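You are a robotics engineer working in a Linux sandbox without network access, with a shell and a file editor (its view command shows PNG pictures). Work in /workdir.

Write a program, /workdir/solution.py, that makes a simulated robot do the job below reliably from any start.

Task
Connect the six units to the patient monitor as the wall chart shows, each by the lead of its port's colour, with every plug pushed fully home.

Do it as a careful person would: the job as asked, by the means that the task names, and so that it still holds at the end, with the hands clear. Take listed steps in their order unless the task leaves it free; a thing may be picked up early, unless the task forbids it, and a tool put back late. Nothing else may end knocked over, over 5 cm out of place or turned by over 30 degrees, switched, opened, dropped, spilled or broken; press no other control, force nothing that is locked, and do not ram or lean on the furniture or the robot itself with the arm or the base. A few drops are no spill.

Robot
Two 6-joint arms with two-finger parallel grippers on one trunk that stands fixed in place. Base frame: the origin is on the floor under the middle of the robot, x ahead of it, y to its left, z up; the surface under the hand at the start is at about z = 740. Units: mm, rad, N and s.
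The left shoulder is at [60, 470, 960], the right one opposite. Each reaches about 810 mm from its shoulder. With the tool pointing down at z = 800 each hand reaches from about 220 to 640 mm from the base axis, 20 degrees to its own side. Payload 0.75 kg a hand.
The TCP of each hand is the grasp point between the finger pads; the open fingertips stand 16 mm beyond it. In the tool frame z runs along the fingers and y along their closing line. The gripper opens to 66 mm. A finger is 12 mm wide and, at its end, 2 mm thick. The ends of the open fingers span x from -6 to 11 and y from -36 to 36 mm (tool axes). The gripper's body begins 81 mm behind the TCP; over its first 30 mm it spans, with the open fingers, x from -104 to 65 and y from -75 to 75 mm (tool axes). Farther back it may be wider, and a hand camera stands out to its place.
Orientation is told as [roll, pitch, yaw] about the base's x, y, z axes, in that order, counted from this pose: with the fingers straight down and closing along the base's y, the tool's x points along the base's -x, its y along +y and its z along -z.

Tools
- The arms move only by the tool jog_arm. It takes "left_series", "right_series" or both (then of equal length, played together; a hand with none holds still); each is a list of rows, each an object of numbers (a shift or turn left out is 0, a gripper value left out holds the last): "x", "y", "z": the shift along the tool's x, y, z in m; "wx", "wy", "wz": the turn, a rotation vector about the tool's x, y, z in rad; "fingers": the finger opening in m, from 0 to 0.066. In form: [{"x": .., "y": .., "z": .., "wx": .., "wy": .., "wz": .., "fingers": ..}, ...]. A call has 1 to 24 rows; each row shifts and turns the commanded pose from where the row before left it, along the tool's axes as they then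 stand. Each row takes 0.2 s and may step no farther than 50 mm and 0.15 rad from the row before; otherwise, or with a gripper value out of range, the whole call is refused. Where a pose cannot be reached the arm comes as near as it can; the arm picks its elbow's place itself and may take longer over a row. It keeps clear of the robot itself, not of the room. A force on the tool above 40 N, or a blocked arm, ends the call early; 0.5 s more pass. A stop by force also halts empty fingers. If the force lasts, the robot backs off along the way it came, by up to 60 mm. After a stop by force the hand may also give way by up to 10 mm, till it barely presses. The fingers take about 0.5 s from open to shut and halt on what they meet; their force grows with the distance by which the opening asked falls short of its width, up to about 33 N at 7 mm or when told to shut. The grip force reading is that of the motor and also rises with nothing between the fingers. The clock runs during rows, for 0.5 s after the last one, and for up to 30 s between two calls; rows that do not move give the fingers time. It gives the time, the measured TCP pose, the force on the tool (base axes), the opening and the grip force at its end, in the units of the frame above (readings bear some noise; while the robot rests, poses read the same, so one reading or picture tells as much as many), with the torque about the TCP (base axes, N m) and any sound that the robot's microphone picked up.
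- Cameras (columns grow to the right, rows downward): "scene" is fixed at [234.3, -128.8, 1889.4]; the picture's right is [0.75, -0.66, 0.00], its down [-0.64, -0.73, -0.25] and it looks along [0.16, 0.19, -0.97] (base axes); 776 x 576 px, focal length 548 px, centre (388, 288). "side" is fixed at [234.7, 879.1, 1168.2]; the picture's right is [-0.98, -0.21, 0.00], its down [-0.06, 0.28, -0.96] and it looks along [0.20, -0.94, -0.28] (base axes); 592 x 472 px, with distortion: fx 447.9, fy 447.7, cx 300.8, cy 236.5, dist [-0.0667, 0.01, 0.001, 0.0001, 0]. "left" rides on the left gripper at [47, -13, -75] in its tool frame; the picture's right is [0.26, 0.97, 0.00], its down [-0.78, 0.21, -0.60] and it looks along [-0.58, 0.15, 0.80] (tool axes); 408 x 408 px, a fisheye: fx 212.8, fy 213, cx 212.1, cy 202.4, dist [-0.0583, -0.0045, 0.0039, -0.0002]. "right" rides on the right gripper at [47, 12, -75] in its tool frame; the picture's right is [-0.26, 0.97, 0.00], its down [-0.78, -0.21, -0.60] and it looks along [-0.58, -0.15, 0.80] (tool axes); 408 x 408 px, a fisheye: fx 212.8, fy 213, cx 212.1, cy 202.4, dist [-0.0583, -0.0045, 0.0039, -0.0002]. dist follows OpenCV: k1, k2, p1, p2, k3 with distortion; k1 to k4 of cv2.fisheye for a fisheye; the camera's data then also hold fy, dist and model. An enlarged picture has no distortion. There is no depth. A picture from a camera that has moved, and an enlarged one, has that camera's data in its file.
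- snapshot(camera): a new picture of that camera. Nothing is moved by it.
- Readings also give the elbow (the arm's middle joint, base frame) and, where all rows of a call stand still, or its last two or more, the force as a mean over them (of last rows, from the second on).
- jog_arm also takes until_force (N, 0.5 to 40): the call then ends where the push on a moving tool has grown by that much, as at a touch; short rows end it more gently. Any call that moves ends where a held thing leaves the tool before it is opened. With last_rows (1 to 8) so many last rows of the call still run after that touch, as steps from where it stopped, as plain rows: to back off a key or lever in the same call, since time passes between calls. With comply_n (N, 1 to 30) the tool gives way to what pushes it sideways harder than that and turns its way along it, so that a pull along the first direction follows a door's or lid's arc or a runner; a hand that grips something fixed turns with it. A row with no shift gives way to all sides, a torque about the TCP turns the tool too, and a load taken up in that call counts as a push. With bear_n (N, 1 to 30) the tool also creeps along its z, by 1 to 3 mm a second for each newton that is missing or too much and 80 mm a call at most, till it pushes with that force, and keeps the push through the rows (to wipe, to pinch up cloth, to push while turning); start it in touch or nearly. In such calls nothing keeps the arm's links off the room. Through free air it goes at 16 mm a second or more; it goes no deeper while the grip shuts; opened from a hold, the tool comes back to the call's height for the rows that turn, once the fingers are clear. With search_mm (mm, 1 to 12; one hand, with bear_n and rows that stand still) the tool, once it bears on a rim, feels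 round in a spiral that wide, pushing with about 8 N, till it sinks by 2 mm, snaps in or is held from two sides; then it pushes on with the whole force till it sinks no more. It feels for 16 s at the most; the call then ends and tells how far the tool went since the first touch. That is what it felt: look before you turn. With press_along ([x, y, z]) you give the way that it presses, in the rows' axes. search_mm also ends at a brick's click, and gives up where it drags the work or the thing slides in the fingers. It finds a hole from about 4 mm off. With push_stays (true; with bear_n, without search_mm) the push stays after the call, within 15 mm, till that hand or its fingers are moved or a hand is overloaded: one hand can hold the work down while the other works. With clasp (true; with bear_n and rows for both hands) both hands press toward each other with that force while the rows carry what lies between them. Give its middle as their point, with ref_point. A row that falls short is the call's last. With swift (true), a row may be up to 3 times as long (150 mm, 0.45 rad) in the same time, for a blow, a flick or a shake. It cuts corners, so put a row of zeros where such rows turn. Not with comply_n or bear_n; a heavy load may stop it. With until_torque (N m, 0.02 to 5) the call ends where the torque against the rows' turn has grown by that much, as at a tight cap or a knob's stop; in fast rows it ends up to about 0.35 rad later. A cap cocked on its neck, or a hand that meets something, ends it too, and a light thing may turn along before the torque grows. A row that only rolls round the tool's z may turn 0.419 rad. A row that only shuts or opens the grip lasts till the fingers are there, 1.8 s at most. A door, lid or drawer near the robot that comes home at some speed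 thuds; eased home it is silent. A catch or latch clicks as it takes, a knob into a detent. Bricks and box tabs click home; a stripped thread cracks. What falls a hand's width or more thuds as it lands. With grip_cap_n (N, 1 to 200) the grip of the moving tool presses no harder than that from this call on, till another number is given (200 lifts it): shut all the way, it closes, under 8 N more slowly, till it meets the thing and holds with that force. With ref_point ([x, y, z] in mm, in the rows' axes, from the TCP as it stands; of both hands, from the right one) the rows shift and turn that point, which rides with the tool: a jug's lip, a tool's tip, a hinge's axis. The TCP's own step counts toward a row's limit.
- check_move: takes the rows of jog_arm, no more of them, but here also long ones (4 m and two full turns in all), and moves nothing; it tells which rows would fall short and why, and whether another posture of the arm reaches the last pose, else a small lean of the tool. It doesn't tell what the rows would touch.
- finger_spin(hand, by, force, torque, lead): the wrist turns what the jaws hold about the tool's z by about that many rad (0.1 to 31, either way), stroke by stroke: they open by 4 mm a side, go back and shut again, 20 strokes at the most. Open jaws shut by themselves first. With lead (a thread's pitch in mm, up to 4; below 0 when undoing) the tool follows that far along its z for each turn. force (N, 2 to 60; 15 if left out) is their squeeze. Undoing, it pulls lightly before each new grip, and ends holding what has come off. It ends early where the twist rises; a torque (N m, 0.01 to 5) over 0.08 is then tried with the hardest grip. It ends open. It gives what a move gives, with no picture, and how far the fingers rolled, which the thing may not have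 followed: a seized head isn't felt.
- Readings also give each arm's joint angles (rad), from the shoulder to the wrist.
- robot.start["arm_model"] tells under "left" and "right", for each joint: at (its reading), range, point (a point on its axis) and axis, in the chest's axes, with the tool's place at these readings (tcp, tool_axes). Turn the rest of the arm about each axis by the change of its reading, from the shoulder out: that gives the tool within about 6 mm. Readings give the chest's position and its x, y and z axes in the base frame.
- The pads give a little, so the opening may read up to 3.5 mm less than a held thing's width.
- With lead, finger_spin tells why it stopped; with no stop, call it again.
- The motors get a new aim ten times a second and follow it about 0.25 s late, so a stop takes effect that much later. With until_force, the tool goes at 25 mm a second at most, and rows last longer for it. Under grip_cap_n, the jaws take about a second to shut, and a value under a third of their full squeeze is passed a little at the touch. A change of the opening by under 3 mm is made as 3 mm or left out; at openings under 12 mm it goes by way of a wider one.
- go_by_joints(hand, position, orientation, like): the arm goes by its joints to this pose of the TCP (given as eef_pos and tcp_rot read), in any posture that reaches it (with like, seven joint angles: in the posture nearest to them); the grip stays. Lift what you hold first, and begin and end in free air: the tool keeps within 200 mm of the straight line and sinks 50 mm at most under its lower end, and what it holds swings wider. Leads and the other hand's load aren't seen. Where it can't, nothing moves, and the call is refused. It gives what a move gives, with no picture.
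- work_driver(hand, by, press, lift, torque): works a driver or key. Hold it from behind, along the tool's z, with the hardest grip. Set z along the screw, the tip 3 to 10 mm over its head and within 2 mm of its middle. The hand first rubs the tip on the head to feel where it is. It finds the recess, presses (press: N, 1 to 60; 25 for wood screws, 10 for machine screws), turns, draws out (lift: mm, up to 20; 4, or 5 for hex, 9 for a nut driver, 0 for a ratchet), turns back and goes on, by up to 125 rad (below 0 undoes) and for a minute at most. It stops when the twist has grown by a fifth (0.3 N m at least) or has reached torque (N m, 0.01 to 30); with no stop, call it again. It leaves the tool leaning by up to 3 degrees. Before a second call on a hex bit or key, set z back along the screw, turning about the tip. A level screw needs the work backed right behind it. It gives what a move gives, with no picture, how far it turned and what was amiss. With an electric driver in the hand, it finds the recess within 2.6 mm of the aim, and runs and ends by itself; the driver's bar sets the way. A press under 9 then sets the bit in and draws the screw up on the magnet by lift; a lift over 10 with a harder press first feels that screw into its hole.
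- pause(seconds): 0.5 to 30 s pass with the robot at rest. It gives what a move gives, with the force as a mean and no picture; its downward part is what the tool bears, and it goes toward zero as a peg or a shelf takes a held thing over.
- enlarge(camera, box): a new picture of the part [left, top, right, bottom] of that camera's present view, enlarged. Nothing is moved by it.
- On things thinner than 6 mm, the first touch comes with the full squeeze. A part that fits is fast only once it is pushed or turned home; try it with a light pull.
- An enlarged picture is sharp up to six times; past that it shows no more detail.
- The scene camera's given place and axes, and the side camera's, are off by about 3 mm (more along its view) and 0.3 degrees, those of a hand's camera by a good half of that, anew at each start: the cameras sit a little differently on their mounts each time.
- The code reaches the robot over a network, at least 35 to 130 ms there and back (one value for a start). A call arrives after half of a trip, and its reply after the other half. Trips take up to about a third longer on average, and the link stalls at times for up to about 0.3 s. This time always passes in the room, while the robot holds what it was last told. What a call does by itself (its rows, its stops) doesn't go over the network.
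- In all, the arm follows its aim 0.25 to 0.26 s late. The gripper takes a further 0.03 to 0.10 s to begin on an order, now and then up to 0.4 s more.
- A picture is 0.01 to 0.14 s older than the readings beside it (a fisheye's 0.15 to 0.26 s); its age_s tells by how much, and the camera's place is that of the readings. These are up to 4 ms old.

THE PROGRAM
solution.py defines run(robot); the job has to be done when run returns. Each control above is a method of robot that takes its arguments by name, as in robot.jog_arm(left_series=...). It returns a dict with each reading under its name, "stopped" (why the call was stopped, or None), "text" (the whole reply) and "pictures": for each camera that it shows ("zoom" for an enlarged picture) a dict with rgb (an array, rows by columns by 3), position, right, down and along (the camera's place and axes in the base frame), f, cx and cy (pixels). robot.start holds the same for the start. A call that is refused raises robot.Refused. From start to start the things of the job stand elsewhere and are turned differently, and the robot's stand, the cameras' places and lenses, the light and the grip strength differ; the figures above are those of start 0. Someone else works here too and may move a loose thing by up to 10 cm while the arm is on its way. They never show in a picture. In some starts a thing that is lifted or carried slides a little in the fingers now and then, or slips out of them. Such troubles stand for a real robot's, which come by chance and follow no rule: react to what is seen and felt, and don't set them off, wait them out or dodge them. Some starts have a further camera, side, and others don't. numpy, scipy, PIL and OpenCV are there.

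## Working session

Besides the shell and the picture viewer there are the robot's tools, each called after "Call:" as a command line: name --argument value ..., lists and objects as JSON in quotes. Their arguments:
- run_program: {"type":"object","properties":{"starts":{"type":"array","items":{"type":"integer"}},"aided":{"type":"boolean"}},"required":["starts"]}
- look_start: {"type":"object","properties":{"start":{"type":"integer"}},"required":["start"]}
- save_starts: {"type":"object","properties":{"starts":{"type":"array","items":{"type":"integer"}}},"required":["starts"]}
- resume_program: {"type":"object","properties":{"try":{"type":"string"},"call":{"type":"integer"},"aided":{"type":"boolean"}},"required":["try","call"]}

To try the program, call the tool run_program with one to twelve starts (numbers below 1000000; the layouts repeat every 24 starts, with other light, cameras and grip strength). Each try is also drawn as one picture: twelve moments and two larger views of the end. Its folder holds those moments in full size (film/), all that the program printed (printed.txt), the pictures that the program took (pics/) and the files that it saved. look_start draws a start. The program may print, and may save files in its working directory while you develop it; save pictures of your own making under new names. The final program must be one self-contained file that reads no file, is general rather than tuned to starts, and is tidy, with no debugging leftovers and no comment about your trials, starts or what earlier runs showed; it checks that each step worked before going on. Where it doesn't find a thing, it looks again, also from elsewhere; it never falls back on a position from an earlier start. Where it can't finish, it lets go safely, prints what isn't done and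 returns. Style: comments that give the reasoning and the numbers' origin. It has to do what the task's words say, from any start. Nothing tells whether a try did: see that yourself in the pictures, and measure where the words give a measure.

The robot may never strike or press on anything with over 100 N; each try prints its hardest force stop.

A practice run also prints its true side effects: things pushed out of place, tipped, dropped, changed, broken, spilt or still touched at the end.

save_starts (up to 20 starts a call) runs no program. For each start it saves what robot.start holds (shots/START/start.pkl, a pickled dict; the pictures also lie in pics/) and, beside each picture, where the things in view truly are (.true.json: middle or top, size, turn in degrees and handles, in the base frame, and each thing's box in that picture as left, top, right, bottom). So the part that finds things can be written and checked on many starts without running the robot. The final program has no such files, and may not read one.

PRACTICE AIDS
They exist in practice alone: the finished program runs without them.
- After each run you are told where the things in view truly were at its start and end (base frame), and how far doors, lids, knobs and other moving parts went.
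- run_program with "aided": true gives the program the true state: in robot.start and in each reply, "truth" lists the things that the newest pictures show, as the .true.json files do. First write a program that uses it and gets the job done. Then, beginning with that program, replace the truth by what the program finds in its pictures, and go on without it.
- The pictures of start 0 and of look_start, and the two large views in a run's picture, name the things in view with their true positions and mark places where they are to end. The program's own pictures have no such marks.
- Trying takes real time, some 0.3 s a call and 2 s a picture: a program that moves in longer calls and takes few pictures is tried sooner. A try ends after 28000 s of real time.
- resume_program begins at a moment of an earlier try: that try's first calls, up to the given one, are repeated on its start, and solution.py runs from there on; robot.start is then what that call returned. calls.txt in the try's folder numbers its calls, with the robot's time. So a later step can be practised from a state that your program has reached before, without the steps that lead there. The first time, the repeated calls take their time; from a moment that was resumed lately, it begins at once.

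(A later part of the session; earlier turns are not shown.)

```bash
cd /workdir && cat src/m5_scene.py
```

```text
from m4_room import *

# ---------------------------------------------------------------- the bench
STAND = box(np.eye(4), [-400, -610, 0], [182, 610, 834], 8)  # the slab that carries the arms
OPEN = 66.
UNIT_PLACES = np.r_[-130:140:3.], np.r_[-620:-140:3., 140:620:3.]  # where units are looked for, beside the monitor
MONITOR = [0, -121, -40], [112, 121, 172]  # its corners, from the middle of its ports
DEPTH, HALF_WIDTH = 110., 34.  # of a unit
TOP = {'red': 116, 'blue': 92, 'yellow': 116, 'orange': 88, 'green': 66, 'black': 66}  # over the port, with cuff or button
PARK = np.array([0., -.45, 1.75, 0., 1.5, 0.])               # drawn back, clear of the bench and of the other arm


def label(name):
    return name if name == 'monitor' else name + ' unit'


def sight_pose(arm, eye, target, towards, roll):
    """The tool pose that puts the camera at eye and the target in the direction towards (tool axes)."""
    line = unit(target - eye)
    level = unit(np.cross([0, 0, 1], line))
    R = turn(roll * line) @ Rotation.align_vectors([line, level], [unit(towards), [0, 1, 0]], [1e4, 1])[0].as_matrix()
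    return frame(R, eye - R @ arm.mount[:3, 3])


def cables_before(view, device):
    """The colours that cross the upper part of a unit's face. Black cannot be told from its lettering."""
    P = apply(device, lattice([0], np.r_[-40:41], np.r_[18:61]).reshape(81, -1, 3))
    return {colour for colour in HUE if view.area(P, colour) > 15}


def is_port(view, colour, plate):
    """The side of a plug can pass for a plate; a true one has a plug before it, or shows all its edges and its hole."""
    if view.cover(apply(plate, lattice((-24, -19, -14), (-5, 0, 5), [0])), colour, .75).mean() > .4:
        return True
    filled = view.cover(apply(plate, lattice([0], (-1, 0, 1), (-1, 0, 1))), colour).mean() > .7 and colour != 'black'
    return not filled and Fit(view, plate, spread(1, 1, .5, .003, .003, .02), device_model(colour)).share > .85


class Bench:
    """What is known of the monitor and the units, and moves that keep clear of them."""

    def __init__(self, robot):
        self.arms = [Arm(robot, hand) for hand in SHOULDER]
        self.calibration = Calibration(self.arms)
        self.devices = self.calibration.devices
        self.rng = np.random.default_rng(1)
        self.colours = []    # of the units, once they have been looked for
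        self.busy = None     # the arm that is out over the bench
        self.home = set()    # (colour, device) of the plugs that are in
        self.draped = set()  # the leads whose loops lie on a unit
        self.backed = None   # the monitor's pose once it stands against the rail

    @property
    def table(self):
        return self.calibration.table

    @property
    def bench(self):
        """The frame along which rail and wall run."""
        return self.devices['monitor'] if self.backed is None else self.backed

    def port(self, colour, name):
        return along(self.devices[name], 0, ROW[colour] if name == 'monitor' else 0)

    def seats(self, colour=None):
        """Poses of the plugs that are in."""
        return [along(self.port(*key), -BODY[0]) for key in sorted(self.home) if colour in (None, key[0])]

    def obstacles(self, margin):
        boxes = [STAND, box(np.eye(4), [-100, -900, 0], [1200, 900, self.table - 4], margin)]
        if 'monitor' not in self.devices:
            return boxes + [box(np.eye(4), [440, -900, 0], [1200, 900, 960], margin)]
        boxes += [box(self.devices['monitor'], *MONITOR, margin), box(self.bench, [130, -900, -40], [400, 900, 900], 0)]
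        boxes += [box(T, *corners, min(margin, 12)) for T in self.seats()
                  for corners in ((-BODY, BODY), ([-BODY[0] - RELIEF, -4, -4], [0, 4, 4]))]
        if self.colours:
            return boxes + [box(self.devices[c], [0, -35, -40], [112, 35, TOP[c]], margin) for c in self.colours]
        return boxes + [box(self.bench, [-50, -700, -40], [200, 700, 112], margin)]

    def hidden(self, view, P):
        """Whether a device stands between the camera and the points."""
        covered = np.zeros(P.shape[:-1], bool)
        for name, T in self.devices.items():
            centre, half = ([57, 0, 65], [55, 120, 105]) if name == 'monitor' else ([57, 0, 10], [55, 34, 50])
            covered |= crosses_box(apply(inv(T), view.eye), apply(inv(T), P), centre, half) < 1
        return covered

    def behind_seats(self, view, P):
        covered = np.zeros(P.shape[:-1], bool)
        for T in self.seats():
            covered |= crosses_box(apply(inv(T), view.eye), apply(inv(T), P), [0, 0, 0], BODY + 2) < 1
        return covered

    def free(self, arm, margin, ends=(), opening=None, held=None, leeway=0.):
        """A test of postures. The margin shrinks towards the ends of a move, which may lie close to things; a move
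        that begins in touch with something may go no deeper."""
        boxes, opening, tcps = self.obstacles(margin), opening or arm.opening, [links(arm.hand, q)[3] for q in ends]
        if ends:
            leeway = max(leeway, 1 - clearance(arm, ends[0], boxes, opening, held, 0)[0])

        def test(qs):
            share = np.min([np.ones(len(qs))] + [norm(links(arm.hand, qs)[3] - tcp) / 150 for tcp in tcps], 0)
            return arm.within(qs, .03) & (clearance(arm, qs, boxes, opening, held, share) > -leeway)
        return test

    def travel(self, arm, q, margin=25, opening=None):
        self.use(arm)
        for margin in (margin, margin / 3):
            route = plan(arm.q, q, self.free(arm, margin, [arm.q, q], min(arm.opening, opening or OPEN)), self.rng)
            if route:
                return arm.swing(route, rest=3, fingers=opening)
        raise Trouble(f'no free way for the {arm.hand} arm')

    def use(self, arm):
        """One arm at a time is out over the bench."""
        if self.busy not in (None, arm):
            self.travel(self.busy, PARK)
        self.busy = arm

    def arms_for(self, point):
        """The arm on the point's side first; near the middle, the one that is out already."""
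        return sorted(self.arms, key=lambda arm: -arm.side * point[1] - 200 * (arm is self.busy))

    def viewpoints(self, arm, target, low, high, count, margin, roll=.3):
        """Postures from which the camera, somewhere in the box low to high, sees the target past the fingers."""
        options = []
        for _ in range(count):
            towards = np.array([5, 0, 16]) - arm.mount[:3, 3] + self.rng.uniform([0, -12, 0], [18, 12, 0])
            T = sight_pose(arm, self.rng.uniform(low, high), target, towards, self.rng.uniform(-roll, roll))
            options += [q for q in arm.postures(T) if abs(q[4]) > .25]
        options = np.reshape(options, (-1, 6))
        return options[self.free(arm, margin, opening=OPEN)(options)] if len(options) else options

    def calibrate(self, arm, wanted=7):
        """Sights the monitor from the postures that tell most about the arm's errors."""
        count = 0
        for aside in np.resize([0, 110, -110, 200, -200], 2 * wanted):
            if count < 2:
                target = apply(self.devices['monitor'], [0, 0, 50]) if self.devices else np.array([520., aside, 820])
                options = self.viewpoints(arm, target, [170, -120, 960], [260, 120, 1060], 20, 70)
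                q = min(options, key=lambda q: norm(q - arm.q) - 3 * np.sign(q[4]))
            else:
                monitor = self.devices['monitor']
                target = apply(monitor, [0, 0, 55])
                options = self.viewpoints(arm, target, target + [-330, -230, 30], target + [-170, 230, 220], 80, 50, 1.)
                precision = np.linalg.inv(spread(.7, .7, .7, .003, .003, .003))
                q = max(options, key=lambda q: np.linalg.slogdet(
                    np.eye(6) + precision @ self.calibration.doubt('monitor', arm, q))[1] - .1 * norm(q - arm.q))
            self.travel(arm, q, 45)
            view = arm.view(target, 170 if count == 0 else 135)
            guess = find_row(view, self.table + PORT_HEIGHT)
            if guess is None:
                note('no row')  # DEV
                continue
            view.balance(apply(guess, lattice([0], np.r_[-100:101:4], np.r_[18:42:4])), 1 / (count + 1))
            fit = Fit(view, guess, spread(8, 4, 4, .07, .07, .07), device_model('monitor'))
            note(arm.hand, q, fit.hits, '%.2f' % fit.share, eul(fit.pose))  # DEV
            if fit.share > .7 and fit.hits > 200:
                self.calibration.add('monitor', fit)
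                note('     ', np.degrees(arm.offsets), eul(self.devices['monitor']), self.table)  # DEV
                count += 1
                if count == wanted:
                    return
        if count < 4:
            raise Trouble('the monitor was not found')

    def face(self, target, low, high):
        """Turns a camera on a target, by the nearest free posture that has it in a box relative to the target. What
        lies close before a shoulder can only be seen more steeply."""
        for nearer, count, arm in itertools.product((1, .7, .4), (30, 200), self.arms_for(target)):
            options = self.viewpoints(arm, target, *target + np.multiply([low, high], [nearer, 1, 1]), count, 30)
            if len(options):
                self.travel(arm, min(options, key=lambda q: norm(q - arm.q) - 3 * np.sign(q[4])), opening=OPEN)
                return arm
        raise Trouble('the cameras find no place to look from')

    def find_units(self, side):
        """Looks along one side of the monitor, further views following only while a unit is missing. A shadow can pass
        for the black plate, so that has to show in a second, nearer view too."""
        def fit_plate(view, colour, guess):
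            fit = Fit(view, guess, spread(3, 3, 1, .004, .004, .2), device_model(colour))
            note(colour, fit.hits, '%.2f' % fit.share, eul(inv(monitor) @ fit.pose))  # DEV
            return fit if fit.share > .7 and fit.hits > 55 else None

        monitor = self.devices['monitor']
        for y, x in ((240, -250), (370, -250), (170, -170), (300, -170), (450, -220), (540, -250), (280, -300)):
            if sum((T[1, 3] - monitor[1, 3]) * side > 100 for T in self.devices.values()) == 3:
                return
            target = apply(monitor, [-15, side * y, 0])
            view = self.face(target, [x - 30, -60, 150], [x + 30, 60, 200]).view(target, 125)
            for colour in sorted(set(COLOURS) - set(self.devices), reverse=True):
                guess = find_plate(view, monitor, colour, *UNIT_PLACES, self.port(colour, 'monitor'))
                if guess is None or any(abs((T - guess)[:3, 3] @ monitor[:3, 1]) < 50 for T in self.devices.values()):
                    continue
                fit = fit_plate(view, colour, guess)
                if fit and colour == 'black':
                    target = apply(monitor, np.minimum(apply(inv(monitor), guess[:3, 3]), [0, np.inf, 0]))
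                    arm = self.face(target, [-200, -40, 110], [-150, 40, 200])
                    fit = fit_plate(arm.view(guess[:3, 3], 70), colour, fit.pose)
                if fit:
                    self.calibration.add(colour, fit)
                    self.draped |= cables_before(view, fit.pose)

    def guesses(self, view, colour, name, reach):
        """Rough poses of a device within reach of where it was. A lead can swing a unit round, and its plug then shows
        best which way it faces."""
        def near_other(view, P):
            return norm((P - other[:3, 3])[..., :2]) < 40

        port, guesses = self.port(colour, name), []
        other = self.devices.get(colour, np.eye(4)) if name == 'monitor' else self.port(colour, 'monitor')
        for yaw in (0, .6, -.6, 1.1, -1.1) if reach > 60 and name != 'monitor' else [0]:
            found = find_plate(view, port @ upright([0, 0, 0], yaw), colour, np.r_[-reach:reach:3.], np.r_[-reach:reach:1.5], other)
            guesses += [] if found is None else [found @ inv(port) @ self.devices[name]]
        if name == 'monitor':
            row = find_row(view, self.table + PORT_HEIGHT)
            turned = [nudge(T, np.r_[yaw * ROW[colour], 0, 0, 0, 0, yaw]) for T in guesses for yaw in (.2, -.2, .4, -.4)]
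            return [self.devices[name]] + guesses + [row] * (row is not None) + turned * (reach > 60)
        if (colour, name) in self.home:
            for hint in find_shapes(view, PLUG_SHAPE, colour, port[:3, 3], reach + 40, near_other)[:2]:
                plug = fit_loose(view, colour, hint, near_other).pose
                if abs((plug - port)[2, 3]) < 10:
                    guesses.append(along(upright(view.on_level(view.project(plug[:3, 3]), port[2, 3]), yaw_of(plug)), BODY[0]))
        return guesses

    def sight(self, view, colour, name, reach, hidden):
        """Whether the view shows a device within reach of where it was; if so, the device is placed anew."""
        before, yaws = self.devices[name], (.01, .06, .2) if name == 'monitor' else (.08, .3)
        for guess, yaw in itertools.product(self.guesses(view, colour, name, reach), yaws):
            self.devices[name] = guess  # with the plugs that hide part of it
            fit = Fit(view, guess, spread(4, 2.5, 1, .003, .003, yaw), device_model(name), hidden)
            note('port', name, fit.hits, '%.2f' % fit.share, eul(inv(before) @ fit.pose))  # DEV
            if fit.hits > 40 and fit.share > .62 and ((name, name) not in self.home or is_port(view, colour, fit.pose)):
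                self.devices[name] = level(fit.pose)
                return True
        self.devices[name] = before
        return False

    def find_device(self, colour, name, aside=0):
        """Looks for a device where it was, then more widely and from elsewhere."""
        target = self.port(colour, name)[:3, 3]
        for reach, back, side in ((45, 150, aside), (120, 230, 0), (150, 220, 120), (150, 220, -120)):
            view = self.face(target, [-back - 40, side - 35, 150], [-back, side + 35, 200]).view(target, reach + 20)
            if self.sight(view, colour, name, reach, self.behind_seats):
                return view
        raise Trouble(f'the {colour} port of the {label(name)} was not found')

    def skew(self, name):
        return wrap(yaw_of(self.devices[name]) - yaw_of(self.bench))

    def slack(self, name):
        """How far a device stands before the rail; all are equally deep. A unit may bear on it by one corner."""
        corners = lattice([DEPTH], np.array([-1, 1]) * (MONITOR[1][1] if name == 'monitor' else HALF_WIDTH), [0])
        gaps = DEPTH - apply(inv(self.bench) @ self.devices[name], corners)[:, 0]
        return gaps.max() if name == 'monitor' else gaps.min()

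    def fingertips_before(self, line, opening):
        """Brings a hand's fingertips before a device's face, ready to push along a line."""
        options = []
        for (rank, arm), tilt in itertools.product(enumerate(self.arms_for(line[:3, 3])), np.radians([45, 55, 35])):
            nose = frame((turn([0, -tilt, 0]) @ DOWN).T, [0, 0, 15.5])  # between the fingertips' front corners
            for q in arm.postures(along(line, -30) @ inv(nose)):
                path = arm.follow(q, [along(line, -8) @ inv(nose)])
                if path and self.free(arm, 3, opening=opening)(np.array(path)).all():
                    cost = norm(q - arm.q) + 25 * max(0, .4 - abs(q[4])) + 8 * abs(tilt - np.pi / 4) + 4 * rank
                    options.append((cost + 20 * (not arm.follow(q, [along(line, 45) @ inv(nose)])), arm, nose, q))
        if not options:
            raise Trouble('a device that stands off the rail cannot be reached')
        _, arm, nose, q = min(options, key=lambda option: option[0])
        self.travel(arm, q, opening=opening)
        push = Push(arm, nose, line)
        push.line_up((16, 9, 2))
        return push

    def back_up_monitor(self):
        """Slides the monitor against the rail: pushed at an outer port it turns away at 14 N, and a plug takes up to
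        25. Its ends are pushed by turns; each push brings the other end forward by a third as much."""
        ahead = np.median([yaw_of(T) for T in self.devices.values()])
        side = 1 if yaw_of(self.devices['monitor']) > ahead else -1
        for count in range(7):
            line = along(self.devices['monitor'], 0, 72 * side, 20)  # above the plugs
            push, force = self.fingertips_before(line, 18), 11
            while force < 21 and norm(push.arm.force) < 30 and push.tip[0] < 35:
                made = push.step(2, force)
                force += 3 if made < 1.5 else -1.5 * (made > 5)  # at speed it would strike the rail
            made = max(0, push.tip[0])
            note('backed monitor', push.tip.round(1))  # DEV
            push.withdraw(40)
            if made > 2:  # it turns about a point some 135 mm from the push
                self.devices['monitor'] = along(line @ upright([made, 0, 0], -side * made / 135), 0, -72 * side, -20)
                self.find_device('blue', 'monitor')
            if count and made < 6:
                return
            side = -side

    def back_up(self, colour):
        """Slides a unit straight back until the rail holds it: it gives way to 2 N."""
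        height = 13 * ((colour, colour) in self.home)  # just above its plug
        push = self.fingertips_before(raised(self.devices[colour], height), 30)
        while push.tip[0] < 130 and (push.step(8, 3) > 3 or push.step(2.5, 7) > 1.2):
            pass
        self.devices[colour] = along(push.line, max(0, push.tip[0] - 1), 0, -height)
        note('backed', colour, push.tip, 'slack %.0f' % self.slack(colour))  # DEV
        push.withdraw(40)

    def settle(self, colour, name):
        """Finds a device anew, and backs it up if a lead has drawn it off the rail."""
        self.find_device(colour, name)
        if name == 'monitor' and self.slack(name) > 15:
            self.back_up_monitor()
        elif name != 'monitor' and self.slack(name) > (25 if (colour, name) in self.home else 8):
            self.back_up(name)
```

```bash
cd /workdir && cat src/m6_ways.py
```

```text
from m5_scene import *

# ---------------------------------------------------------------- finding plugs, and ways to move them
RELEASE_OPENING = 28.  # clear of the neighbours on the monitor, 36 mm away
STANDOFF = 55.         # from this high over a plug the camera sees it clear of the fingers
LIFT = 18.             # clears other plugs; lifted higher, a short lead would draw its other plug in under the held one
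OVER_CABLE = 5.        # fingertips this high pass over a lying cable
HIGH_GRIP = 6.5        # a plug rides up by about 3 mm when the hand pivots on it
PAD = np.array([5., 0, 8])  # the middle of what the pads touch of a plug, in the tool frame
HANG = 330.            # so far a short lead hangs down from one of its plugs
GAP = 25.              # between tip and device while the port is sighted
# The middle of a carry: mm away from the devices, mm up, and the share of the turn that is made by then.
DETOURS = (0, 0, .3), (0, 0, .5), (45, 5, .5), (45, 5, .9), (45, 5, .1), (0, 70, .5), (100, 30, .5)
# q: the posture over the plug; spot: where to set it down on the way, if at all; then: the grip that takes it on from
# there, unless it is let go.
Way = collections.namedtuple('Way', 'arm grip q spot then', defaults=(None, None))


def fingertips(opening):
    return lattice((0, 10), (-opening / 2 - 2, opening / 2 + 2), [15.5])


def underside(plug):
    return plug[2, 3] - np.abs(plug[2, :3]) @ (BODY - 2) - 2


class Grip(collections.namedtuple('Grip', 'tilt flipped across clear')):
    """The hand leans back by tilt degrees, towards the cable or (flipped) the tip, and is rolled against the plug by
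    across degrees. The fingertips stay clear mm over the table."""

    @property
    def width(self):
        return 2 * (np.abs(turn([np.radians(self.across), 0, 0])[1]) @ (BODY - 2) + 2)

    def leaning(self, plug):
        return rolled(plug, np.radians(self.across))

    def opening(self, plug):
        """With more than 6 mm to spare on each side, the fingers would gather up cables. A hand that leans aside opens
        less, as its lower finger meets the table, and one that has to stay over a cable slips in closely."""
        return self.width + (7 if self.clear >= OVER_CABLE else 12 if abs(self.leaning(plug)[2, 1]) < .12 else 9)

    def pose(self, plug, table):
        """The middle of the pads on the middle of the body, as far down on it as the table allows."""
        leaning, tips = self.leaning(plug), fingertips(self.opening(plug))
        R = Rotation.from_euler('yz', [-self.tilt, 180 * self.flipped], degrees=True).as_matrix() @ DOWN
        tool = leaning @ frame(R, [-.8 - (R @ PAD)[0], 0, 1 - BODY[2] - (tips @ R.T)[:, 2].min()])
        lean = abs(leaning[2, 1])  # the lower finger rises as it shuts, and the upper one must not pass over the plug
        lowest = min(table, underside(plug)) + min(self.clear - 4.5 * lean, max(8 - 23 * lean, -2.5))
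        return shifted(tool, max(0, lowest - apply(tool, tips)[:, 2].min()) * leaning[:3, 2] / leaning[2, 2])


def acrosses(colour, plug, to_port):
    """How to roll the hand against a plug: square to it if the hand then leans by 30 degrees at most, else over its
    corners. A keyed plug fits no port if held by its broad faces, onto which it rolls from 35 degrees on."""
    roll = np.degrees(roll_of(plug))
    options = [across for across in (0, 90, -90) if abs(roll + across) <= 30]
    if not options or abs(roll + options[0]) >= 12:
        leans = [0] if colour in ROUND else (45, 38, 30, 15, 0)[2 * (abs(roll) < 45):]
        options += [np.copysign(lean, roll) - roll for lean in leans if lean < abs(roll)]
    return [across for across in options if abs(across) < 28 or colour in ROUND or not to_port]


def plugging_grips(colour, plug, name):
    """The hand stands 104 mm out towards the tall monitor, so it must lean back by 43 degrees there; from 48 degrees
    on its camera would touch the table. The units are low and allow a steeper hand."""
    return [Grip(tilt, False, across, 1) for across in acrosses(colour, plug, True)
            for tilt in ([45] if name == 'monitor' else (45, 35, 25))]


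def shifting_grips(colour, plug, to_port=False):
    """Any grip will do for laying a plug elsewhere. Those that lean aside reach plugs close to the robot's stand."""
    options = acrosses(colour, plug, to_port)
    aside = [first + more for first in options[:1] for more in (-12, 12, -20, 20, -28, 28)
             if abs(np.degrees(roll_of(plug)) + first + more) < 33 and (colour in ROUND or abs(first + more) < 29 or not to_port)]
    leans = [*itertools.product(options, (20, 0, 45, -25)), *itertools.product(aside, (0, 30))]
    return [Grip(tilt, flipped, across, HIGH_GRIP) for across, tilt in leans for flipped in (False, True)[:2 - to_port]]


def off_pads(held):
    """How far the hand is rolled against a plug that it holds."""
    pads = held[1, :3] * np.sign(np.cross(held[1, :3], -held[2, :3])[0])  # the way round that leaves the hand on top
    return np.arctan2(pads[2], pads[1])


def squared(held, most):
    """A held plug's frame, rolled towards the pads until it is at most so many rad off them."""
    return rolled(held, off_pads(held) - np.clip(off_pads(held), -most, most))


def for_port(colour, held):
    return squared(held, 0 if colour in ROUND else np.pi)


def plug_points(colour):
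    return np.array([[BODY[0] + TIP[colour], 0, 0], [BODY[0], 9, -7], [BODY[0], -9, -7], [-BODY[0] - RELIEF, 0, -3]])


def depth_in(corners, T):
    """How far a place lies within the outline of some points, seen from above; below 0 outside."""
    return cv2.pointPolygonTest(cv2.convexHull(np.float32(corners)[:, :2].copy()), T[:2, 3].tolist(), True)


def swung(T, angle):
    return [T @ upright([0, 0, 0], side * angle) for side in (-1, 1)]


class Leads(Bench):
    """What is known of the plugs, and the ways in which they can be moved."""

    def __init__(self, robot):
        super().__init__(robot)
        self.survey = None  # the latest whole picture of the table
        self.loose = {colour: [] for colour in COLOURS}  # each lead's loose plugs, as last seen
        self.rounds = collections.Counter()              # how often each lead has been tried since a plug went in
        self.humped = set()                              # the leads whose cables stand up from the table

    def floor(self):
        """The bench's frame, at the height of a lying plug's middle."""
        return upright([*self.bench[:2, 3], self.table + BODY[2]], yaw_of(self.bench))

    def side(self, colour):
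        return np.sign(self.devices[colour][1, 3] - self.bench[1, 3])

    def outward(self, colour, T):
        """How far a place lies from the monitor's middle, towards the side of a lead's unit."""
        return self.side(colour) * apply(inv(self.bench), T[:3, 3])[1]

    def heading(self, colour, plug):
        """How far a plug is turned from the ports. A lead starts out pointing to its unit's side, so a plug that points
        at the robot is taken to have come round by that side; turned on instead of back, it would twist its lead."""
        return self.side(colour) + wrap(yaw_of(plug) - yaw_of(self.bench) - self.side(colour))

    def arc(self, colour):
        """The corners of the area over which a connected lead hangs."""
        depth = 150 if colour in SHORT else 130
        return [apply(self.port(colour, name), [x, 0, 0]) for name in (colour, 'monitor') for x in (0, -depth)]

    def arcs(self):
        return [self.arc(colour) for colour in self.colours if len(self.seats(colour)) == 2]

    def under_cables(self, P, width):
        """Whether points lie under the cable of a plug that is in: it stands out straight, in the air, for 110 mm."""
        return np.any([np.zeros(P.shape[:-1])] + [(np.abs(apply(inv(along(T, -40)), P)) < [55, width, 99]).all(-1)
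                                                  for T in self.seats()], 0)

    def off_table(self, view, P):
        """Points that cannot show a loose plug: behind a device or a plug that is in, beyond the devices, past the
        table's ends, or under the robot's stand."""
        x, y, _ = np.moveaxis(apply(inv(self.floor()), P), -1, 0)
        return (self.hidden(view, P) | self.behind_seats(view, P) | (x > 40) | (np.abs(y) > 538)
                | (crosses_box(apply(STAND[0], view.eye), apply(STAND[0], P), [0, 0, 0], STAND[1]) < 1))

    def overlook(self, y, near=False):
        """Takes a whole picture of the table; or, from more steeply above, of its side next to the robot."""
        target = apply(self.floor(), [-60 - 60 * near, np.clip(y, -450, 450), 0])
        self.survey = self.face(target, [100 * near - 180, -40, 300], [100 * near - 120, 40, 360]).view()

    def spot_plugs(self, colour, fits):
        """Adds to fits the plugs that the survey hints at and an enlargement bears out, and takes the best of them
        for the lead's loose plugs. Gives how many of these are still missing or in doubt."""
        def sure():
            return [fit.pose for fit in fits if fit.share > .84]

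        def new(T, others, gap):
            return len(others) < wanted and all(norm((T - other)[:2, 3]) > gap for other in others)

        wanted = 2 - len(self.seats(colour))
        middle = apply(self.floor(), [-190, apply(inv(self.floor()), self.survey.eye)[1], 0])
        for hint in find_shapes(self.survey, PLUG_SHAPE, colour, middle, 300, self.off_table):
            if new(hint, sure(), 25):
                view = self.busy.view(hint[:3, 3], 75)
                for guess in find_shapes(view, PLUG_SHAPE, colour, hint[:3, 3], 105, self.off_table)[:3]:
                    if new(guess, sure(), 15):
                        fit = fit_loose(view, colour, guess, self.off_table)
                        note('  fit', colour, fit.hits, '%.2f' % fit.share, eul(fit.pose).round().astype(int).tolist())  # DEV
                        if fit.share > .55 and fit.hits > 55 and new(fit.pose, sure(), 15):
                            fits.append(fit)
        plugs = []
        for fit in sorted(fits, key=lambda fit: -fit.share):
            plugs += [fit.pose] * new(fit.pose, plugs, 15)
        self.loose[colour] = plugs or self.loose[colour]
        return wanted - len(sure())

    def locate(self, colour):
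        """The lead's loose plugs; they are looked for where they were last seen, then all along the table."""
        floor, fits = self.floor(), []
        expected = np.mean([(inv(floor) @ T)[1, 3] for T in self.loose[colour] or [self.devices[colour]]])
        elsewhere = sorted((-420, -250, -80, 80, 250, 420), key=lambda y: abs(y - expected))
        for count, y in enumerate(2 * [expected] + elsewhere):
            self.overlook(y, count % 2 == 1)
            if not self.spot_plugs(colour, fits) or count >= 2 and any(fit.share > .84 for fit in fits):
                break
        if not fits:
            raise Trouble(f'no loose {colour} plug was found')
        return self.loose[colour]

    def grasps(self, plug, grips, arms):
        """(way, the plug in the tool frame) wherever the open hand can go down on the plug."""
        plug = raised(plug, max(0, self.table - underside(plug)))
        for grip, arm in itertools.product(grips, arms):
            tool = grip.pose(plug, self.table)
            for q in arm.postures(tool):
                free = self.free(arm, 0, opening=grip.opening(plug))
                bent = abs(q[4]) > .15 and q[2] > .45  # the elbow then has 4 mm of reach left
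                path = bent and free(q[None])[0] and arm.follow(q, [raised(tool, STANDOFF)])
                if path and free(np.array(path)).all():
                    yield Way(arm, grip, path[-1]), inv(tool) @ plug

    def overhang(self, colour, plug):
        """How far a loose lead's loop, 150 mm behind its plug, would hang over the table's front edge, which runs
        280 mm or more before the monitor. From there it would pull the other plug down."""
        return max(0, -280 - apply(inv(self.floor()) @ plug, [-150, 0, 0])[0]) * (not self.seats(colour))

    def carry_path(self, arm, colour, q, held, goal, onward, leeway=0.):
        """Postures that take a held plug level and low to goal, from where it can go on to onward; or None.

        A lead's first plug, if it is bound for a unit and points that way, goes along the table before it turns in, so
        that its cable is not drawn across the second plug. No detour takes that one farther from the first than the two
        ends of its way do.
        """
        ends = arm.postures(onward[-1] @ inv(held))
        room = self.free(arm, 0, opening=2 * BODY[1] + 6, leeway=leeway)  # enough to let go
        if not ends or not room(np.array(ends)).any():
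            return None
        start, floor = forward(arm.hand, q) @ held, self.floor()
        angle, points = self.heading(colour, goal) - self.heading(colour, start), apply(held, plug_points(colour))
        angles = [angle] * int(abs(angle) < 4.5) + [angle - 2 * np.pi * np.sign(angle)] * int(abs(angle) > 3.3)
        middle = (start + goal)[:3, 3] / 2
        detours = [(middle - away * floor[:3, 0] + [0, 0, up], share) for away, up, share in DETOURS]
        (x, y, _), (_, y_goal, _) = apply(inv(floor), np.array([start, goal])[:, :3, 3])
        if not self.seats(colour) and abs(y_goal) > MONITOR[1][1] and (y_goal - y) * (start[:3, 0] @ floor[:3, 1]) > 40:
            detours[:0] = [(apply(floor, [min(x + nearer, -80), y_goal, LIFT + 5]), share)
                           for share in (.4, .15, .8) for nearer in (30, 0, 70)]
        vias = []
        for angle in angles:
            vias += sorted((upright(point, yaw_of(start) + share * angle) for point, share in detours
                            if max(share, 1 - share) * abs(angle) < 3), key=lambda via: self.overhang(colour, via))
        for via in vias:
            if any(norm(via[:3, 3] - T[:3, 3]) > max(180, *norm(np.array([start, goal])[:, :3, 3] - T[:3, 3])) + 10
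                   for T in self.seats(colour)):
                continue
            path = arm.follow(q, [via @ inv(held), goal @ inv(held)])
            rest = path and arm.follow(path[-1], [T @ inv(held) for T in onward])
            if (rest and min(abs(q[4]) for q in rest) > (.12 if leeway else .2) and room(np.array(rest)).all()
                    and self.free(arm, 15, [q, path[-1]], 2 * BODY[1], points, leeway)(np.array(path)).all()):
                return path

    def approaches(self, arm, held, colour, name):
        """For carry_path: the plug's pose for the look at a port, and its poses from there until it is in. For the
        look it is held so high that the camera sees the plate below it, and a little aside, as its cable is.
        With a round tip, the hand may lean towards its shoulder, and so reach 100 mm farther across."""
        held = for_port(colour, held)
        reach, eye = BODY[0] + TIP[colour], apply(inv(held), arm.mount[:3, 3])
        rise = PLATE[1] / 2 + 5 + BODY[2] + (eye[2] + BODY[2]) * (BODY[0] + reach + GAP) / max(40, -eye[0] - BODY[0])
< truncated lines 256-324 >
...arms):
        """(way, the plug in the tool frame, the posture with the plug just lifted) for each arm's best grips."""
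        grasps = [grasp for arm in arms for grasp in itertools.islice(self.grasps(plug, grips, [arm]), 8)]
        return [(way, held, nearest(way.arm.hand, raised(forward(way.arm.hand, way.q), LIFT - STANDOFF), way.q))
                for way, held in sorted(grasps, key=lambda grasp: grips.index(grasp[0].grip))]

    def way_to(self, colour, holds, spot):
        """The first of the holds by which the spot can be reached, or None."""
        return next((way._replace(spot=spot) for way, held, lifted in holds
                     if self.carry_path(way.arm, colour, lifted, *self.landing(colour, held, spot))), None)

    def takers(self, colour, name, leans=2):
        """The arms that can put a plug into a port."""
        plug = self.floor()
        squares = [inv(grip.pose(plug, self.table)) @ plug for grip in plugging_grips(colour, plug, name)]
        return [arm for arm in self.arms if any(
            self.carry_path(arm, colour, q, held, goal, onward) for square in squares
            for held, goal, onward in itertools.islice(self.approaches(arm, square, colour, name), leans)
            for q in arm.postures(goal @ inv(held)))]

    def way_by_pivot(self, colour, plug, name, holds=None, beyond=-np.inf, leans=2):
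        """A way to a spot where the hand pivots on the plug into a grip that takes it to its port; or None. The spot
        lies at least beyond mm out on the lead's side."""
        takers = self.takers(colour, name, leans)
        holds = holds or self.holds(plug, shifting_grips(colour, plug, True), takers)
        takers = [arm for arm in takers if any(way.arm is arm for way, _, _ in holds)]
        for spot in [T for T, _ in self.spots(colour, plug, name) if self.outward(colour, T) > beyond] if takers else ():
            arms = [arm for arm in takers
                    if all(any(self.ways_in(colour, T, name, [arm], leans)) for T in swung(spot, .06))]
            onward = sorted(self.ways_in(colour, spot, name, arms, leans), key=lambda option: option[0])
            for way, held, lifted in holds if onward else ():
                path = self.carry_path(way.arm, colour, lifted, *self.landing(colour, held, spot))
                for _, then in onward if path else ():
                    pivot = then.arm is way.arm and way.arm.follow(
                        path[-1], [then.grip.pose(spot, self.table), forward(way.arm.hand, then.q)])
                    if (pivot and norm(pivot[-1] - then.q) < .1 and min(abs(q[4]) for q in pivot) > .15
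                            and self.free(way.arm, 0, opening=RELEASE_OPENING)(np.array(pivot)).all()):
                        return way._replace(spot=spot, then=then.grip)
        return None

    def way_by_release(self, colour, plug, name, holds=None, least=0):
        """A way to a spot, least mm off or more, where the plug is let go, and where an arm that reaches its port can
        take it even if it swings by 25 degrees; or None. An arm that could grip it already, and yet found no way, is
        the last choice."""
        takers = self.takers(colour, name)
        if not holds:
            holds = self.holds(plug, shifting_grips(colour, plug), self.arms)
            takers = [arm for arm in takers if all(way.arm is not arm or way.grip.flipped for way, _, _ in holds)] or takers
        grips = [Grip(tilt, False, 0, HIGH_GRIP) for tilt in (20, 0, 45)]
        for spot, rest in self.spots(colour, plug, name) if holds else ():
            if (rest is not None and norm((spot - plug)[:2, 3]) >= least
                    and all(any(self.grasps(T, grips, takers)) for T in swung(rest, .44) + [rest, spot])
                    and (way := self.way_to(colour, holds, spot))):
                return way
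        return None

    def way(self, colour, plug, name):
        """The way that disturbs the lead least: straight in, else with a new grip on the way, else with the hand
        leaning far over, else by letting the plug go where a hand can take it better. One that keeps rolling onto its
        side is taken ever farther, so that its lead falls into another shape."""
        def way_in(leans):
            return min(self.ways_in(colour, plug, name, self.arms, leans), key=lambda option: option[0], default=[None])[-1]

        return (way_in(2) or self.way_by_pivot(colour, plug, name)
                or colour in ROUND and (way_in(4) or self.way_by_pivot(colour, plug, name, leans=4))
                or self.way_by_release(colour, plug, name, least=min(40 + 40 * self.rounds[colour], 160))
                or self.way_by_release(colour, plug, name, least=40))

    def bearers(self, colour):
        """The units on top of which a lead's loop must lie, to judge by the way its plugs point."""
        points = np.reshape([apply(T, lattice(np.r_[-40:-191:-10], [0], [0])) for T in self.loose[colour]], (-1, 3))
        return [name for name in self.colours
                if (np.abs(apply(inv(along(self.devices[name], 70)), points))[:, :2] < [40, HALF_WIDTH + 10]).all(1).any()]

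    def way_off(self, colour, which, bearing, far):
        """(plug, way) that draws a loop off what it lies on: the nearer (min) or farther (max) plug goes about so far
        in a direction, which is counted from that of the ports, and ends turned along the table."""
        plug = which(self.loose[colour], key=lambda T: T[:3, 3] @ self.bench[:3, 0])
        holds, spots = self.holds(plug, shifting_grips(colour, plug), self.arms), self.spots(colour, plug, colour)
        for gain, (spot, _) in itertools.product((far, far - 30, far - 60), spots):
            ahead, aside, _ = (spot - plug)[:3, 3] @ self.bench[:3, :3] @ turn([0, 0, bearing])
            if (ahead > gain and abs(aside) < 65 and abs(self.heading(colour, spot)) < 1.6
                    and (way := self.way_to(colour, holds, spot))):
                return plug, way
        raise Trouble(f'the {colour} lead cannot be drawn off what it lies on')

    def close_view(self, middle, back):
        """A sharp view of 200 mm of the table, from so far back; the fingers stand over what lies beyond."""
        return self.face(middle + [80, 0, 0], [-back - 105, -40, 200], [-back - 55, 40, 260]).view(middle, 100)

    def tangles(self, colour):
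        """How long leads lie with a short one, told by the pieces in which that is seen; a plug makes 1500 points.
        A loop that is linked with it crosses over one strand only, and one that lies on it over both.
        Gives its plugs if it is linked, that of the longer, upper piece first; and the leads that lie on it."""
        plugs = self.locate(colour)
        middle = np.mean([apply(level(T), [-60, 0, -3]) for T in plugs], 0)
        view = self.close_view(middle, 80)
        P = middle + lattice(*2 * [np.linspace(-110, 110, 320)], [0]).reshape(320, 320, 3)
        seen = view.shows(P)
        lead = seen & (view.cover(P, colour) > .4)
        tips = np.any([norm((P - along(level(T), 35)[:3, 3])[..., :2]) < 50 for T in plugs], 0)
        count, pieces = cv2.connectedComponents(np.uint8(lead | ~seen & ~tips))  # the cable may go on out of sight
        sizes = np.bincount(pieces[lead], minlength=count)
        own = [sizes[pieces[norm((P - T[:3, 3])[..., :2]) < 6]].max(initial=0) for T in plugs]
        ends = sum(cv2.dilate(np.uint8(lead & (pieces == i)), np.ones((17, 17))) for i in np.flatnonzero(sizes > 700))
        count, breaks = cv2.connectedComponents(np.uint8(seen & (ends > 1)))
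        over = collections.Counter(other for other in LONG for i in range(1, count)
                                   if view.area(P, other, .4, breaks == i) > 10)
        linked = len(over) > 0 and (sizes > 700).sum() == (sizes > 180).sum() == 2 and len(set(own)) == len(own)
        note('pieces', colour, sorted(sizes.tolist())[::-1][:4], linked, dict(over))  # DEV
        if linked:
            return [plugs[i] for i in np.argsort(own)[::-1]], []
        return [], [other for other in over if over[other] == 2]

    def humps(self, colour):
        """The keyed leads that stand up from the table before a short lead's ports: two views place them apart."""
        y = np.mean(apply(inv(self.floor()), np.array(self.arc(colour)))[:, 1])
        P = apply(self.floor(), lattice(np.r_[-170:-29], y + np.r_[-75:76], [-4]).reshape(141, -1, 3))
        views = [self.close_view(P.mean((0, 1)), back) for back in (20, 180)]
        seen = cv2.erode(np.uint8(np.all([view.shows(P) & ~self.hidden(view, P) for view in views], 0)), np.ones((15, 15)))
        covers = {other: [np.float32(view.cover(P, other)) for view in views] for other in COLOURS if other not in ROUND}
        apart = {other: (seen * (a > .5) * (cv2.dilate(b, np.ones((15, 15))) < .2)).sum() for other, (a, b) in covers.items()}
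        note('humps', colour, {c: int(n) for c, n in apart.items()})  # DEV
        return {other for other, area in apart.items() if area > 100}

    def path_aloft(self, arm, colour, q, held, spot):
        """Postures that lift a plug over its lead's bend until the lead hangs 100 mm clear, go on so that a loop slips
        off the lower plug, and then come down to a spot on a quarter circle round that plug, so that it tips over where
        it has touched down; or None. High up, the hand has to lean away from its shoulder."""
        held, goal, _ = self.landing(colour, held, spot)
        start = forward(arm.hand, q) @ held
        heading = (self.heading(colour, start) + self.heading(colour, goal)) / 2
        poses = [self.floor() @ upright([np.clip(x, -200, -130), y, HANG + 100], heading)
                 for x, y, _ in apply(inv(self.floor()) @ start, [[-100, 0, 0], [-230, 0, 0]])]
        poses += [along(goal, -HANG, 0, HANG + 70)]
        poses += [along(goal, HANG * (np.sin(angle) - 1), 0, (HANG - 30) * np.cos(angle))
                  for angle in np.linspace(0, np.pi / 2, 7)]
        for lean in np.array([.4, .8, 1.2]) / HANG:
            turns = [lean * (T - goal)[2, 3] * unit(np.cross(T[:3, 3] - SHOULDER[arm.hand], [0, 0, 1])) for T in poses]
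            path = arm.follow(q, [frame(turn(v) @ T[:3, :3], T[:3, 3]) @ inv(held) for v, T in zip(turns, poses)])
            if (path and min(abs(q[4]) for q in path) > .2
                    and self.free(arm, 15, [q, path[-1]], 2 * BODY[1])(np.array(path)).all()):
                return path

    def way_aloft(self, colour, plugs):
        """(plug, way, path) that lays a short lead out along the table, with both plugs on bare places, and that way
        round in which its bend opens towards the ports."""
        def cost(spot):
            zones = apply(spot, lattice(np.r_[-24:37:4, 20 - HANG:140 - HANG:6], np.r_[-36:37:4], [-3]))
            return 3000 * self.survey.clutter(zones, colour).mean() + abs(self.outward(colour, along(spot, -130)) - 90)

        side = self.side(colour)
        self.overlook(60 * side)
        for plug, twin in zip(plugs, plugs[::-1]):
            towards = side if twin is plug else -np.sign(apply(inv(level(plug)), twin[:3, 3])[1])
            spots = [self.floor() @ upright([x, side * y + towards * 130, 0], towards * np.pi / 2)
                     for x, y in lattice(np.r_[-150:-89:20], np.r_[-80:181:20])]
            holds = self.holds(plug, [grip for grip in shifting_grips(colour, plug) if abs(grip.across) < 21], self.arms)
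            for spot, (way, held, lifted) in itertools.product(sorted(spots, key=cost), holds):
                landing = self.landing(colour, held, spot)
                path = way.arm.postures(spot @ inv(held)) and self.path_aloft(way.arm, colour, lifted, held, spot)
                if path and self.carry_path(way.arm, colour, path[-1], *landing):
                    return plug, way._replace(spot=spot), path
        raise Trouble(f'the {colour} lead cannot be lifted clear')

    def strands(self, colour, point):
        """Poses along the stretches of a lead's cable that lie on bare table within some 250 mm of a point."""
        def bare(view, T):
            zone = apply(T, lattice(np.r_[-12:13:3], np.r_[-15:16:2], [0]))
            return (view.clutter(apply(T, lattice(np.r_[-12:13:3], np.r_[-15:-5:2, 7:16:2], [0]))).mean() < .2
                    and all(view.cover(zone, other, .4).mean() < .08 for other, _ in self.home if other != colour))

        floor, strands = raised(self.floor(), 2.5 - BODY[2]), []
        y = np.clip(apply(inv(floor), point)[1], -330, 330)
        for dy in (0, -170, 170):
            self.overlook(y + dy)
            for middle in apply(floor, lattice((-90, -250), [y + dy], [0])):
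                view = self.busy.view(middle, 90)
                found = find_shapes(view, CABLE_SHAPE, colour, middle, 105, self.off_table)
                strands += [raised(T, BODY[2] - 2.5) for T in found if bare(view, T)]
        self.overlook(y)
        return strands

    def way_by_cable(self, colour, plug, strands):
        """(strand, way) to draw a plug onto the open table by its cable. A cable can pull it, but hardly push it,
        and only a short stretch is stiff enough to take it aside."""
        floor, seats = self.floor(), self.seats(colour)
        moves = lattice(np.r_[-120:241:20], np.r_[-160:161:20], [0]) @ floor[:3, :3].T
        x, y, _ = apply(inv(floor), plug[:3, 3] + moves).T
        zones = moves[:, None] + apply(level(plug), lattice(np.r_[-36:37:4], np.r_[-36:37:4], [-3]))
        costs = (1500 * self.survey.clutter(zones, colour).mean(1) + .3 * norm(moves) + 9 * np.maximum(0, 60 - norm(moves))
                 + 3 * np.maximum(0, np.abs(x + 135) - 35) + 3 * np.maximum(0, np.abs(y) - 400)
                 + 300 * self.under_cables(plug[:3, 3] + moves, 30) + self.rng.uniform(0, 60, len(moves)))
        for arc in self.arcs():
            costs += 200 * ramp(np.array([depth_in(arc, shifted(plug, move)) for move in moves]), -35, 5)
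        for strand in sorted(strands, key=lambda T: norm((T - along(plug, -55))[:2, 3]))[:25]:
            holds = self.holds(strand, [grip._replace(clear=1.5) for grip in shifting_grips(colour, strand)], self.arms)
            towards, length = unit((plug - strand)[:3, 3]), norm((plug - strand)[:3, 3])
            pushes = np.maximum(0, moves @ towards) + .5 * ramp(length, 70, 130) * norm(np.cross(moves, towards))
            spots = [shifted(strand, move) for move in moves[np.argsort(costs + 2 * pushes)] if norm(move) > 35]
            for seat in seats:  # the stretch between that plug and the fingers may be taut already
                spots = [T for T in spots if norm((T - seat)[:3, 3]) < max(120, norm((strand - seat)[:3, 3]) + 5)]
            for spot in spots[:40]:
                if way := self.way_to(colour, holds, spot):
                    return strand, way
        raise Trouble(f'the {colour} lead cannot be taken by its cable')
```

```bash
cd /workdir && cat ev.sh nt.sh; ./nt.sh 054_start294 60 200 "fit|port" | head -90
```

```text
#!/bin/bash
./nt.sh $1 $2 ${3:-99999} | grep "WAY\|ROUND\|TROUBLE\|FURTHER\|HOME\|STUCK\|MISSED\|AGAIN\|TUG\|ASKEW\|RESEAT\|ORDER${4:+\\|$4}" | sed 's/the \(left\|right\) arm was stopped: //; s/ roll 0$//' | cut -c1-125
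#!/bin/bash
# nt.sh RUN from to [extra grep -v pattern]
awk -v a=$2 -v b=${3:-99999} '$1>=a && $1<=b' runs/$1/notes.txt | grep -v "  gap \|saved\|skew\|grip off${4:+\\|$4}" | sed 's/\[ */[/g; s/ *\]/]/g; s/\. / /g; s/\.\]/]/g; s/  */ /g' | cut -c1-170
60 fit yellow 116 0.87 [238, 54, 748, 0, 1, 122]
60 fit yellow 90 0.92 [313, 73, 740, -4, 7, 107]
61 fit orange 34 0.85 [441, 165, 756, 95, -21, 110]
64 fit orange 148 1.00 [399, 145, 747, -3, -1, -82]
64 fit orange 146 0.99 [444, 155, 749, -3, 1, -81]
68 fit green 133 0.94 [357, -376, 745, -4, 0, -116]
68 fit green 131 0.92 [399, -396, 744, -3, -6, -118]
69 fit black 143 0.98 [378, -235, 749, -3, 1, -74]
69 fit black 146 0.98 [327, -230, 749, 1, 1, -57]
74 fit green 124 0.95 [357, -373, 747, -3, 1, -115]
74 fit green 124 0.95 [399, -392, 748, -4, 1, -115]
74 ROUND green off [357 -373 747 -3 1 -115] right [20 1 0 6] [267 -369 -75]
76 standoff 81 0.82 [-0.6 -0.4 0.1 1.7 -0.5 -0.2] [357 -372 747 -1 1 -115]
76 beside 0.07
78 near 77 0.82 [-0.1 0.3 0 0.6 -0 0] [357.3 -372.4 747.2 -0.3 0.6 -114.8]
81 shut 17.0 of 18.0 6.5
90 fit green 98 0.84 [418, -387, 746, -5, 5, -118]
90 fit green 13 0.00 [480, -328, 750, 1, 0, 21]
91 fit green 109 0.98 [272, -356, 750, 1, 1, -118]
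94 fit green 131 0.89 [416, -387, 749, -4, 5, -118]
97 fit green 98 0.87 [417, -387, 746, 61, 1, -119]
97 fit green 15 0.00 [478, -330, 739, 0, -2, 22]
98 fit green 94 0.98 [271, -356, 748, 2, 0, -119]
98 ROUND green off [417 -387 746 61 1 -119] right [0 0 -90 6] [327 -375 -79]
101 standoff 103 0.99 [0.6 1.9 1.2 -59.4 5.9 -6.5] [417 -388 749 2 10 -117]
101 beside 0.31
103 near 45 0.43 [-0.5 1.7 -0.7 0.1 -3.2 -0.3] [418.5 -387.9 748.3 1.4 6.7 -117.4]
112 TROUBLE the right arm was stopped: stopped (right hand): the force on the tool passed its limit at 44 N (the readings are from after the stop); the commanded pose is 
120 fit yellow 84 0.97 [236, 55, 745, 0, -2, 123]
120 fit yellow 84 0.94 [311, 81, 742, -1, -1, 106]
122 pieces yellow [6094, 0, 0, 0] False {}
126 fit orange 131 1.00 [398, 145, 746, -2, 0, -81]
126 fit orange 130 1.00 [444, 155, 748, -2, 1, -81]
128 pieces orange [3043, 2642, 0, 0] True {'blue': 1}
130 ROUND orange aloft [444 155 748 -2 1 -81] left [0 0 20 6] [346 135 87]
132 standoff 115 0.99 [0.7 0.4 0.6 2.4 1.6 1.1] [444 155 748 -0 3 -80]
132 beside 0.11
134 near 141 1.00 [-0.2 -0.1 0.9 0.2 -0.3 -0] [444.3 154.9 749.1 0.4 2.7 -79.9]
137 shut 17.8 of 20.6 6.5
154 fit orange 142 1.00 [354, 146, 751, 16, 14, 74]
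154 fit orange 33 0.00 [337, 120, 767, -6, 1, -111]
155 fit orange 63 0.97 [317, -45, 757, 5, 3, -60]
160 push 2 11 [-1.9 -2.1 -0.5 -0.4 0 -0.2] [-17 5 4] 1.00 17.8
161 push 2 14 [-1.9 -2.1 -0.8 -0.3 -0 -0.2] [-22 5 4] 1.00 17.8
162 push 2 17 [-1.7 -2.4 -1 -0.3 0.2 -0.3] [-26 6 4] 1.00 17.8
163 push 2 20 [-1.8 -2.1 -1.2 -0.1 0.2 -0.3] [-28 4 4] 1.00 17.8
163 backed monitor [-1.8 -2.1 -1.2]
170 push 2 11 [-1.6 -1.1 0.1 -0.1 0.1 0.1] [-17 4 4] 1.00 17.8
171 push 2 14 [-1.7 -1.6 0.3 -0.3 0.1 0.2] [-20 7 3] 1.00 17.8
172 push 2 17 [-1.8 -3.2 0.1 -0.7 0 -0.1] [-21 5 2] 0.94 17.8
173 push 2 20 [-1.4 -5.5 2.1 -1 -0.1 -0.1] [-26 10 3] 0.79 17.8
173 backed monitor [-1.4 -5.5 2.1]
175 slack yellow 34
180 push 8 3 [4.6 0 0.6 -0.1 -0 -0.2] [-7 3 3] 1.00 29.6
181 push 8 3 [13.3 -0.6 0.8 -0.1 -0.1 -0.1] [-8 4 4] 1.00 29.6
182 push 8 3 [22.2 -0.4 1 -0.1 -0.1 -0.1] [-8 3 3] 1.00 29.6
183 push 8 3 [30.7 0.1 -0.1 -0.2 0 -0.1] [-9 2 3] 1.00 29.6
184 push 8 3 [32.1 -2.8 -5.3 -0.8 1.1 0] [-17 5 3] 1.00 29.6
185 push 2.5 7 [32.2 -3.2 -5.2 -0.8 1 0.2] [-12 1 0] 1.00 29.6
185 backed yellow [32.16 -3.17 -5.2] slack 3
187 slack red 13
192 push 8 3 [5.2 -0.4 0.9 0 -0.2 -0.3] [-8 -0 4] 1.00 29.6
193 push 8 3 [11.1 0.8 -2 -0.4 0.6 0.1] [-13 -1 4] 1.00 29.6
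194 push 8 3 [11.8 1.1 -6.8 -0.6 1.4 0.5] [-19 -1 3] 1.00 29.6
195 push 2.5 7 [12.1 2.7 -6.6 -1 1.4 1.4] [-12 1 1] 1.00 29.6
195 backed red [12.08 2.66 -6.58] slack 2
197 slack blue 9
```

```bash
cd /workdir && ./ev.sh 054_start294 200 | cut -c1-170 | head -120; ls runs/054_start294
```

```text
259 ORDER ('orange', 'yellow', 'black', 'green', 'blue', 'red')
265 WAY orange monitor [354 148 748 18 10 74] left [45 0 0 1] 
291 HOME orange monitor [32.1 0.5 -0.7]
299 WAY orange orange [321 -50 746 2 -1 -96] right [25 0 0 1] 
334 HOME orange orange [38.5 -1 -2.7]
343 ROUND yellow yellow [229 47 747 1 1 129] left [0 0 20 6] [326 133 89] pivot
356 TROUBLE stopped (left hand): the force on the tool passed its limit at 40 N (the readings are from after the stop); the c
372 WAY yellow yellow [332 129 744 -1 1 94] left [25 0 0 1] 
401 HOME yellow yellow [31.6 1.1 -1.2]
411 ROUND yellow monitor [230 277 744 2 3 163] left [30 0 20 6] [272 276 103] pivot
451 HOME yellow monitor [35.3 0.9 -2.2]
460 WAY black monitor [378 -235 749 -2 3 -72] right [45 0 0 1] 
487 STUCK black monitor [11.9 2.6 -7.2] roll 15
506 AGAIN bla/mon home
517 WAY black black [325 -223 749 -3 1 -71] right [45 0 0 1] 
540 HOME black black [12.2 -0.4 -1.4]
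558 ROUND green monitor [451 -381 745 -9 6 -127] right [45 1 0 6] [396 133 -107] 
562 ROUND green monitor [451 -379 748 -0 2 -129] right [45 1 0 6] [396 134 -109] 
584 TROUBLE the black port of the black unit was not found
601 TROUBLE the green port of the green unit was not found
610 TROUBLE the green port of the green unit was not found
619 TROUBLE the black port of the black unit was not found
636 TROUBLE the green port of the green unit was not found
645 TROUBLE the green port of the green unit was not found
661 TUG green [426 179 747 0 0 10] [421 129 747 0 0 10] left [20 0 0 2] [337 33 747 0 0 10]
694 TROUBLE the green port of the green unit was not found
703 TROUBLE the green port of the green unit was not found
719 TUG green [400 36 747 0 0 -160] [433 -0 747 0 0 20] right [45 0 0 2] [349 -97 747 0 0 20]
723 TROUBLE the green cable is no longer where it was
744 TROUBLE the green port of the green unit was not found
753 TROUBLE the green port of the green unit was not found
769 TUG green [409 -13 747 0 0 10] [405 -63 747 0 0 10] right [20 0 0 2] [320 -160 747 0 0 10]
776 TROUBLE stopped (right hand): the force on the tool passed its limit at 51 N (the readings are from after the stop); the 
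788 TROUBLE the black port of the black unit was not found
807 TROUBLE the green port of the green unit was not found
816 TROUBLE the green port of the green unit was not found
832 TUG green [383 -10 747 0 0 100] [382 -60 747 0 0 100] right [20 0 0 2] [335 -218 747 0 0 100]
862 TROUBLE the black port of the black unit was not found
calls.txt
film
film.png
log.pkl
notes.txt
pics
printed.txt
solution.py
state_128.key
state_128.pkl
state_259.key
state_259.pkl
state_275.key
state_275.pkl
state_294.key
state_294.pkl
state_314.key
state_314.pkl
state_337.key
state_337.pkl
state_367.key
state_367.pkl
state_384.key
state_384.pkl
state_404.key
state_404.pkl
state_432.key
state_432.pkl
state_454.key
state_454.pkl
state_472.key
state_472.pkl
state_511.key
state_511.pkl
state_528.key
state_528.pkl
state_53.key
state_53.pkl
state_543.key
state_543.pkl
state_592.key
state_592.pkl
state_627.key
state_627.pkl
state_646.key
state_646.pkl
state_686.key
state_686.pkl
state_704.key
state_704.pkl
state_71.key
state_71.pkl
state_735.key
state_735.pkl
state_754.key
state_754.pkl
state_798.key
state_798.pkl
state_817.key
state_817.pkl
state_94.key
state_94.pkl
```

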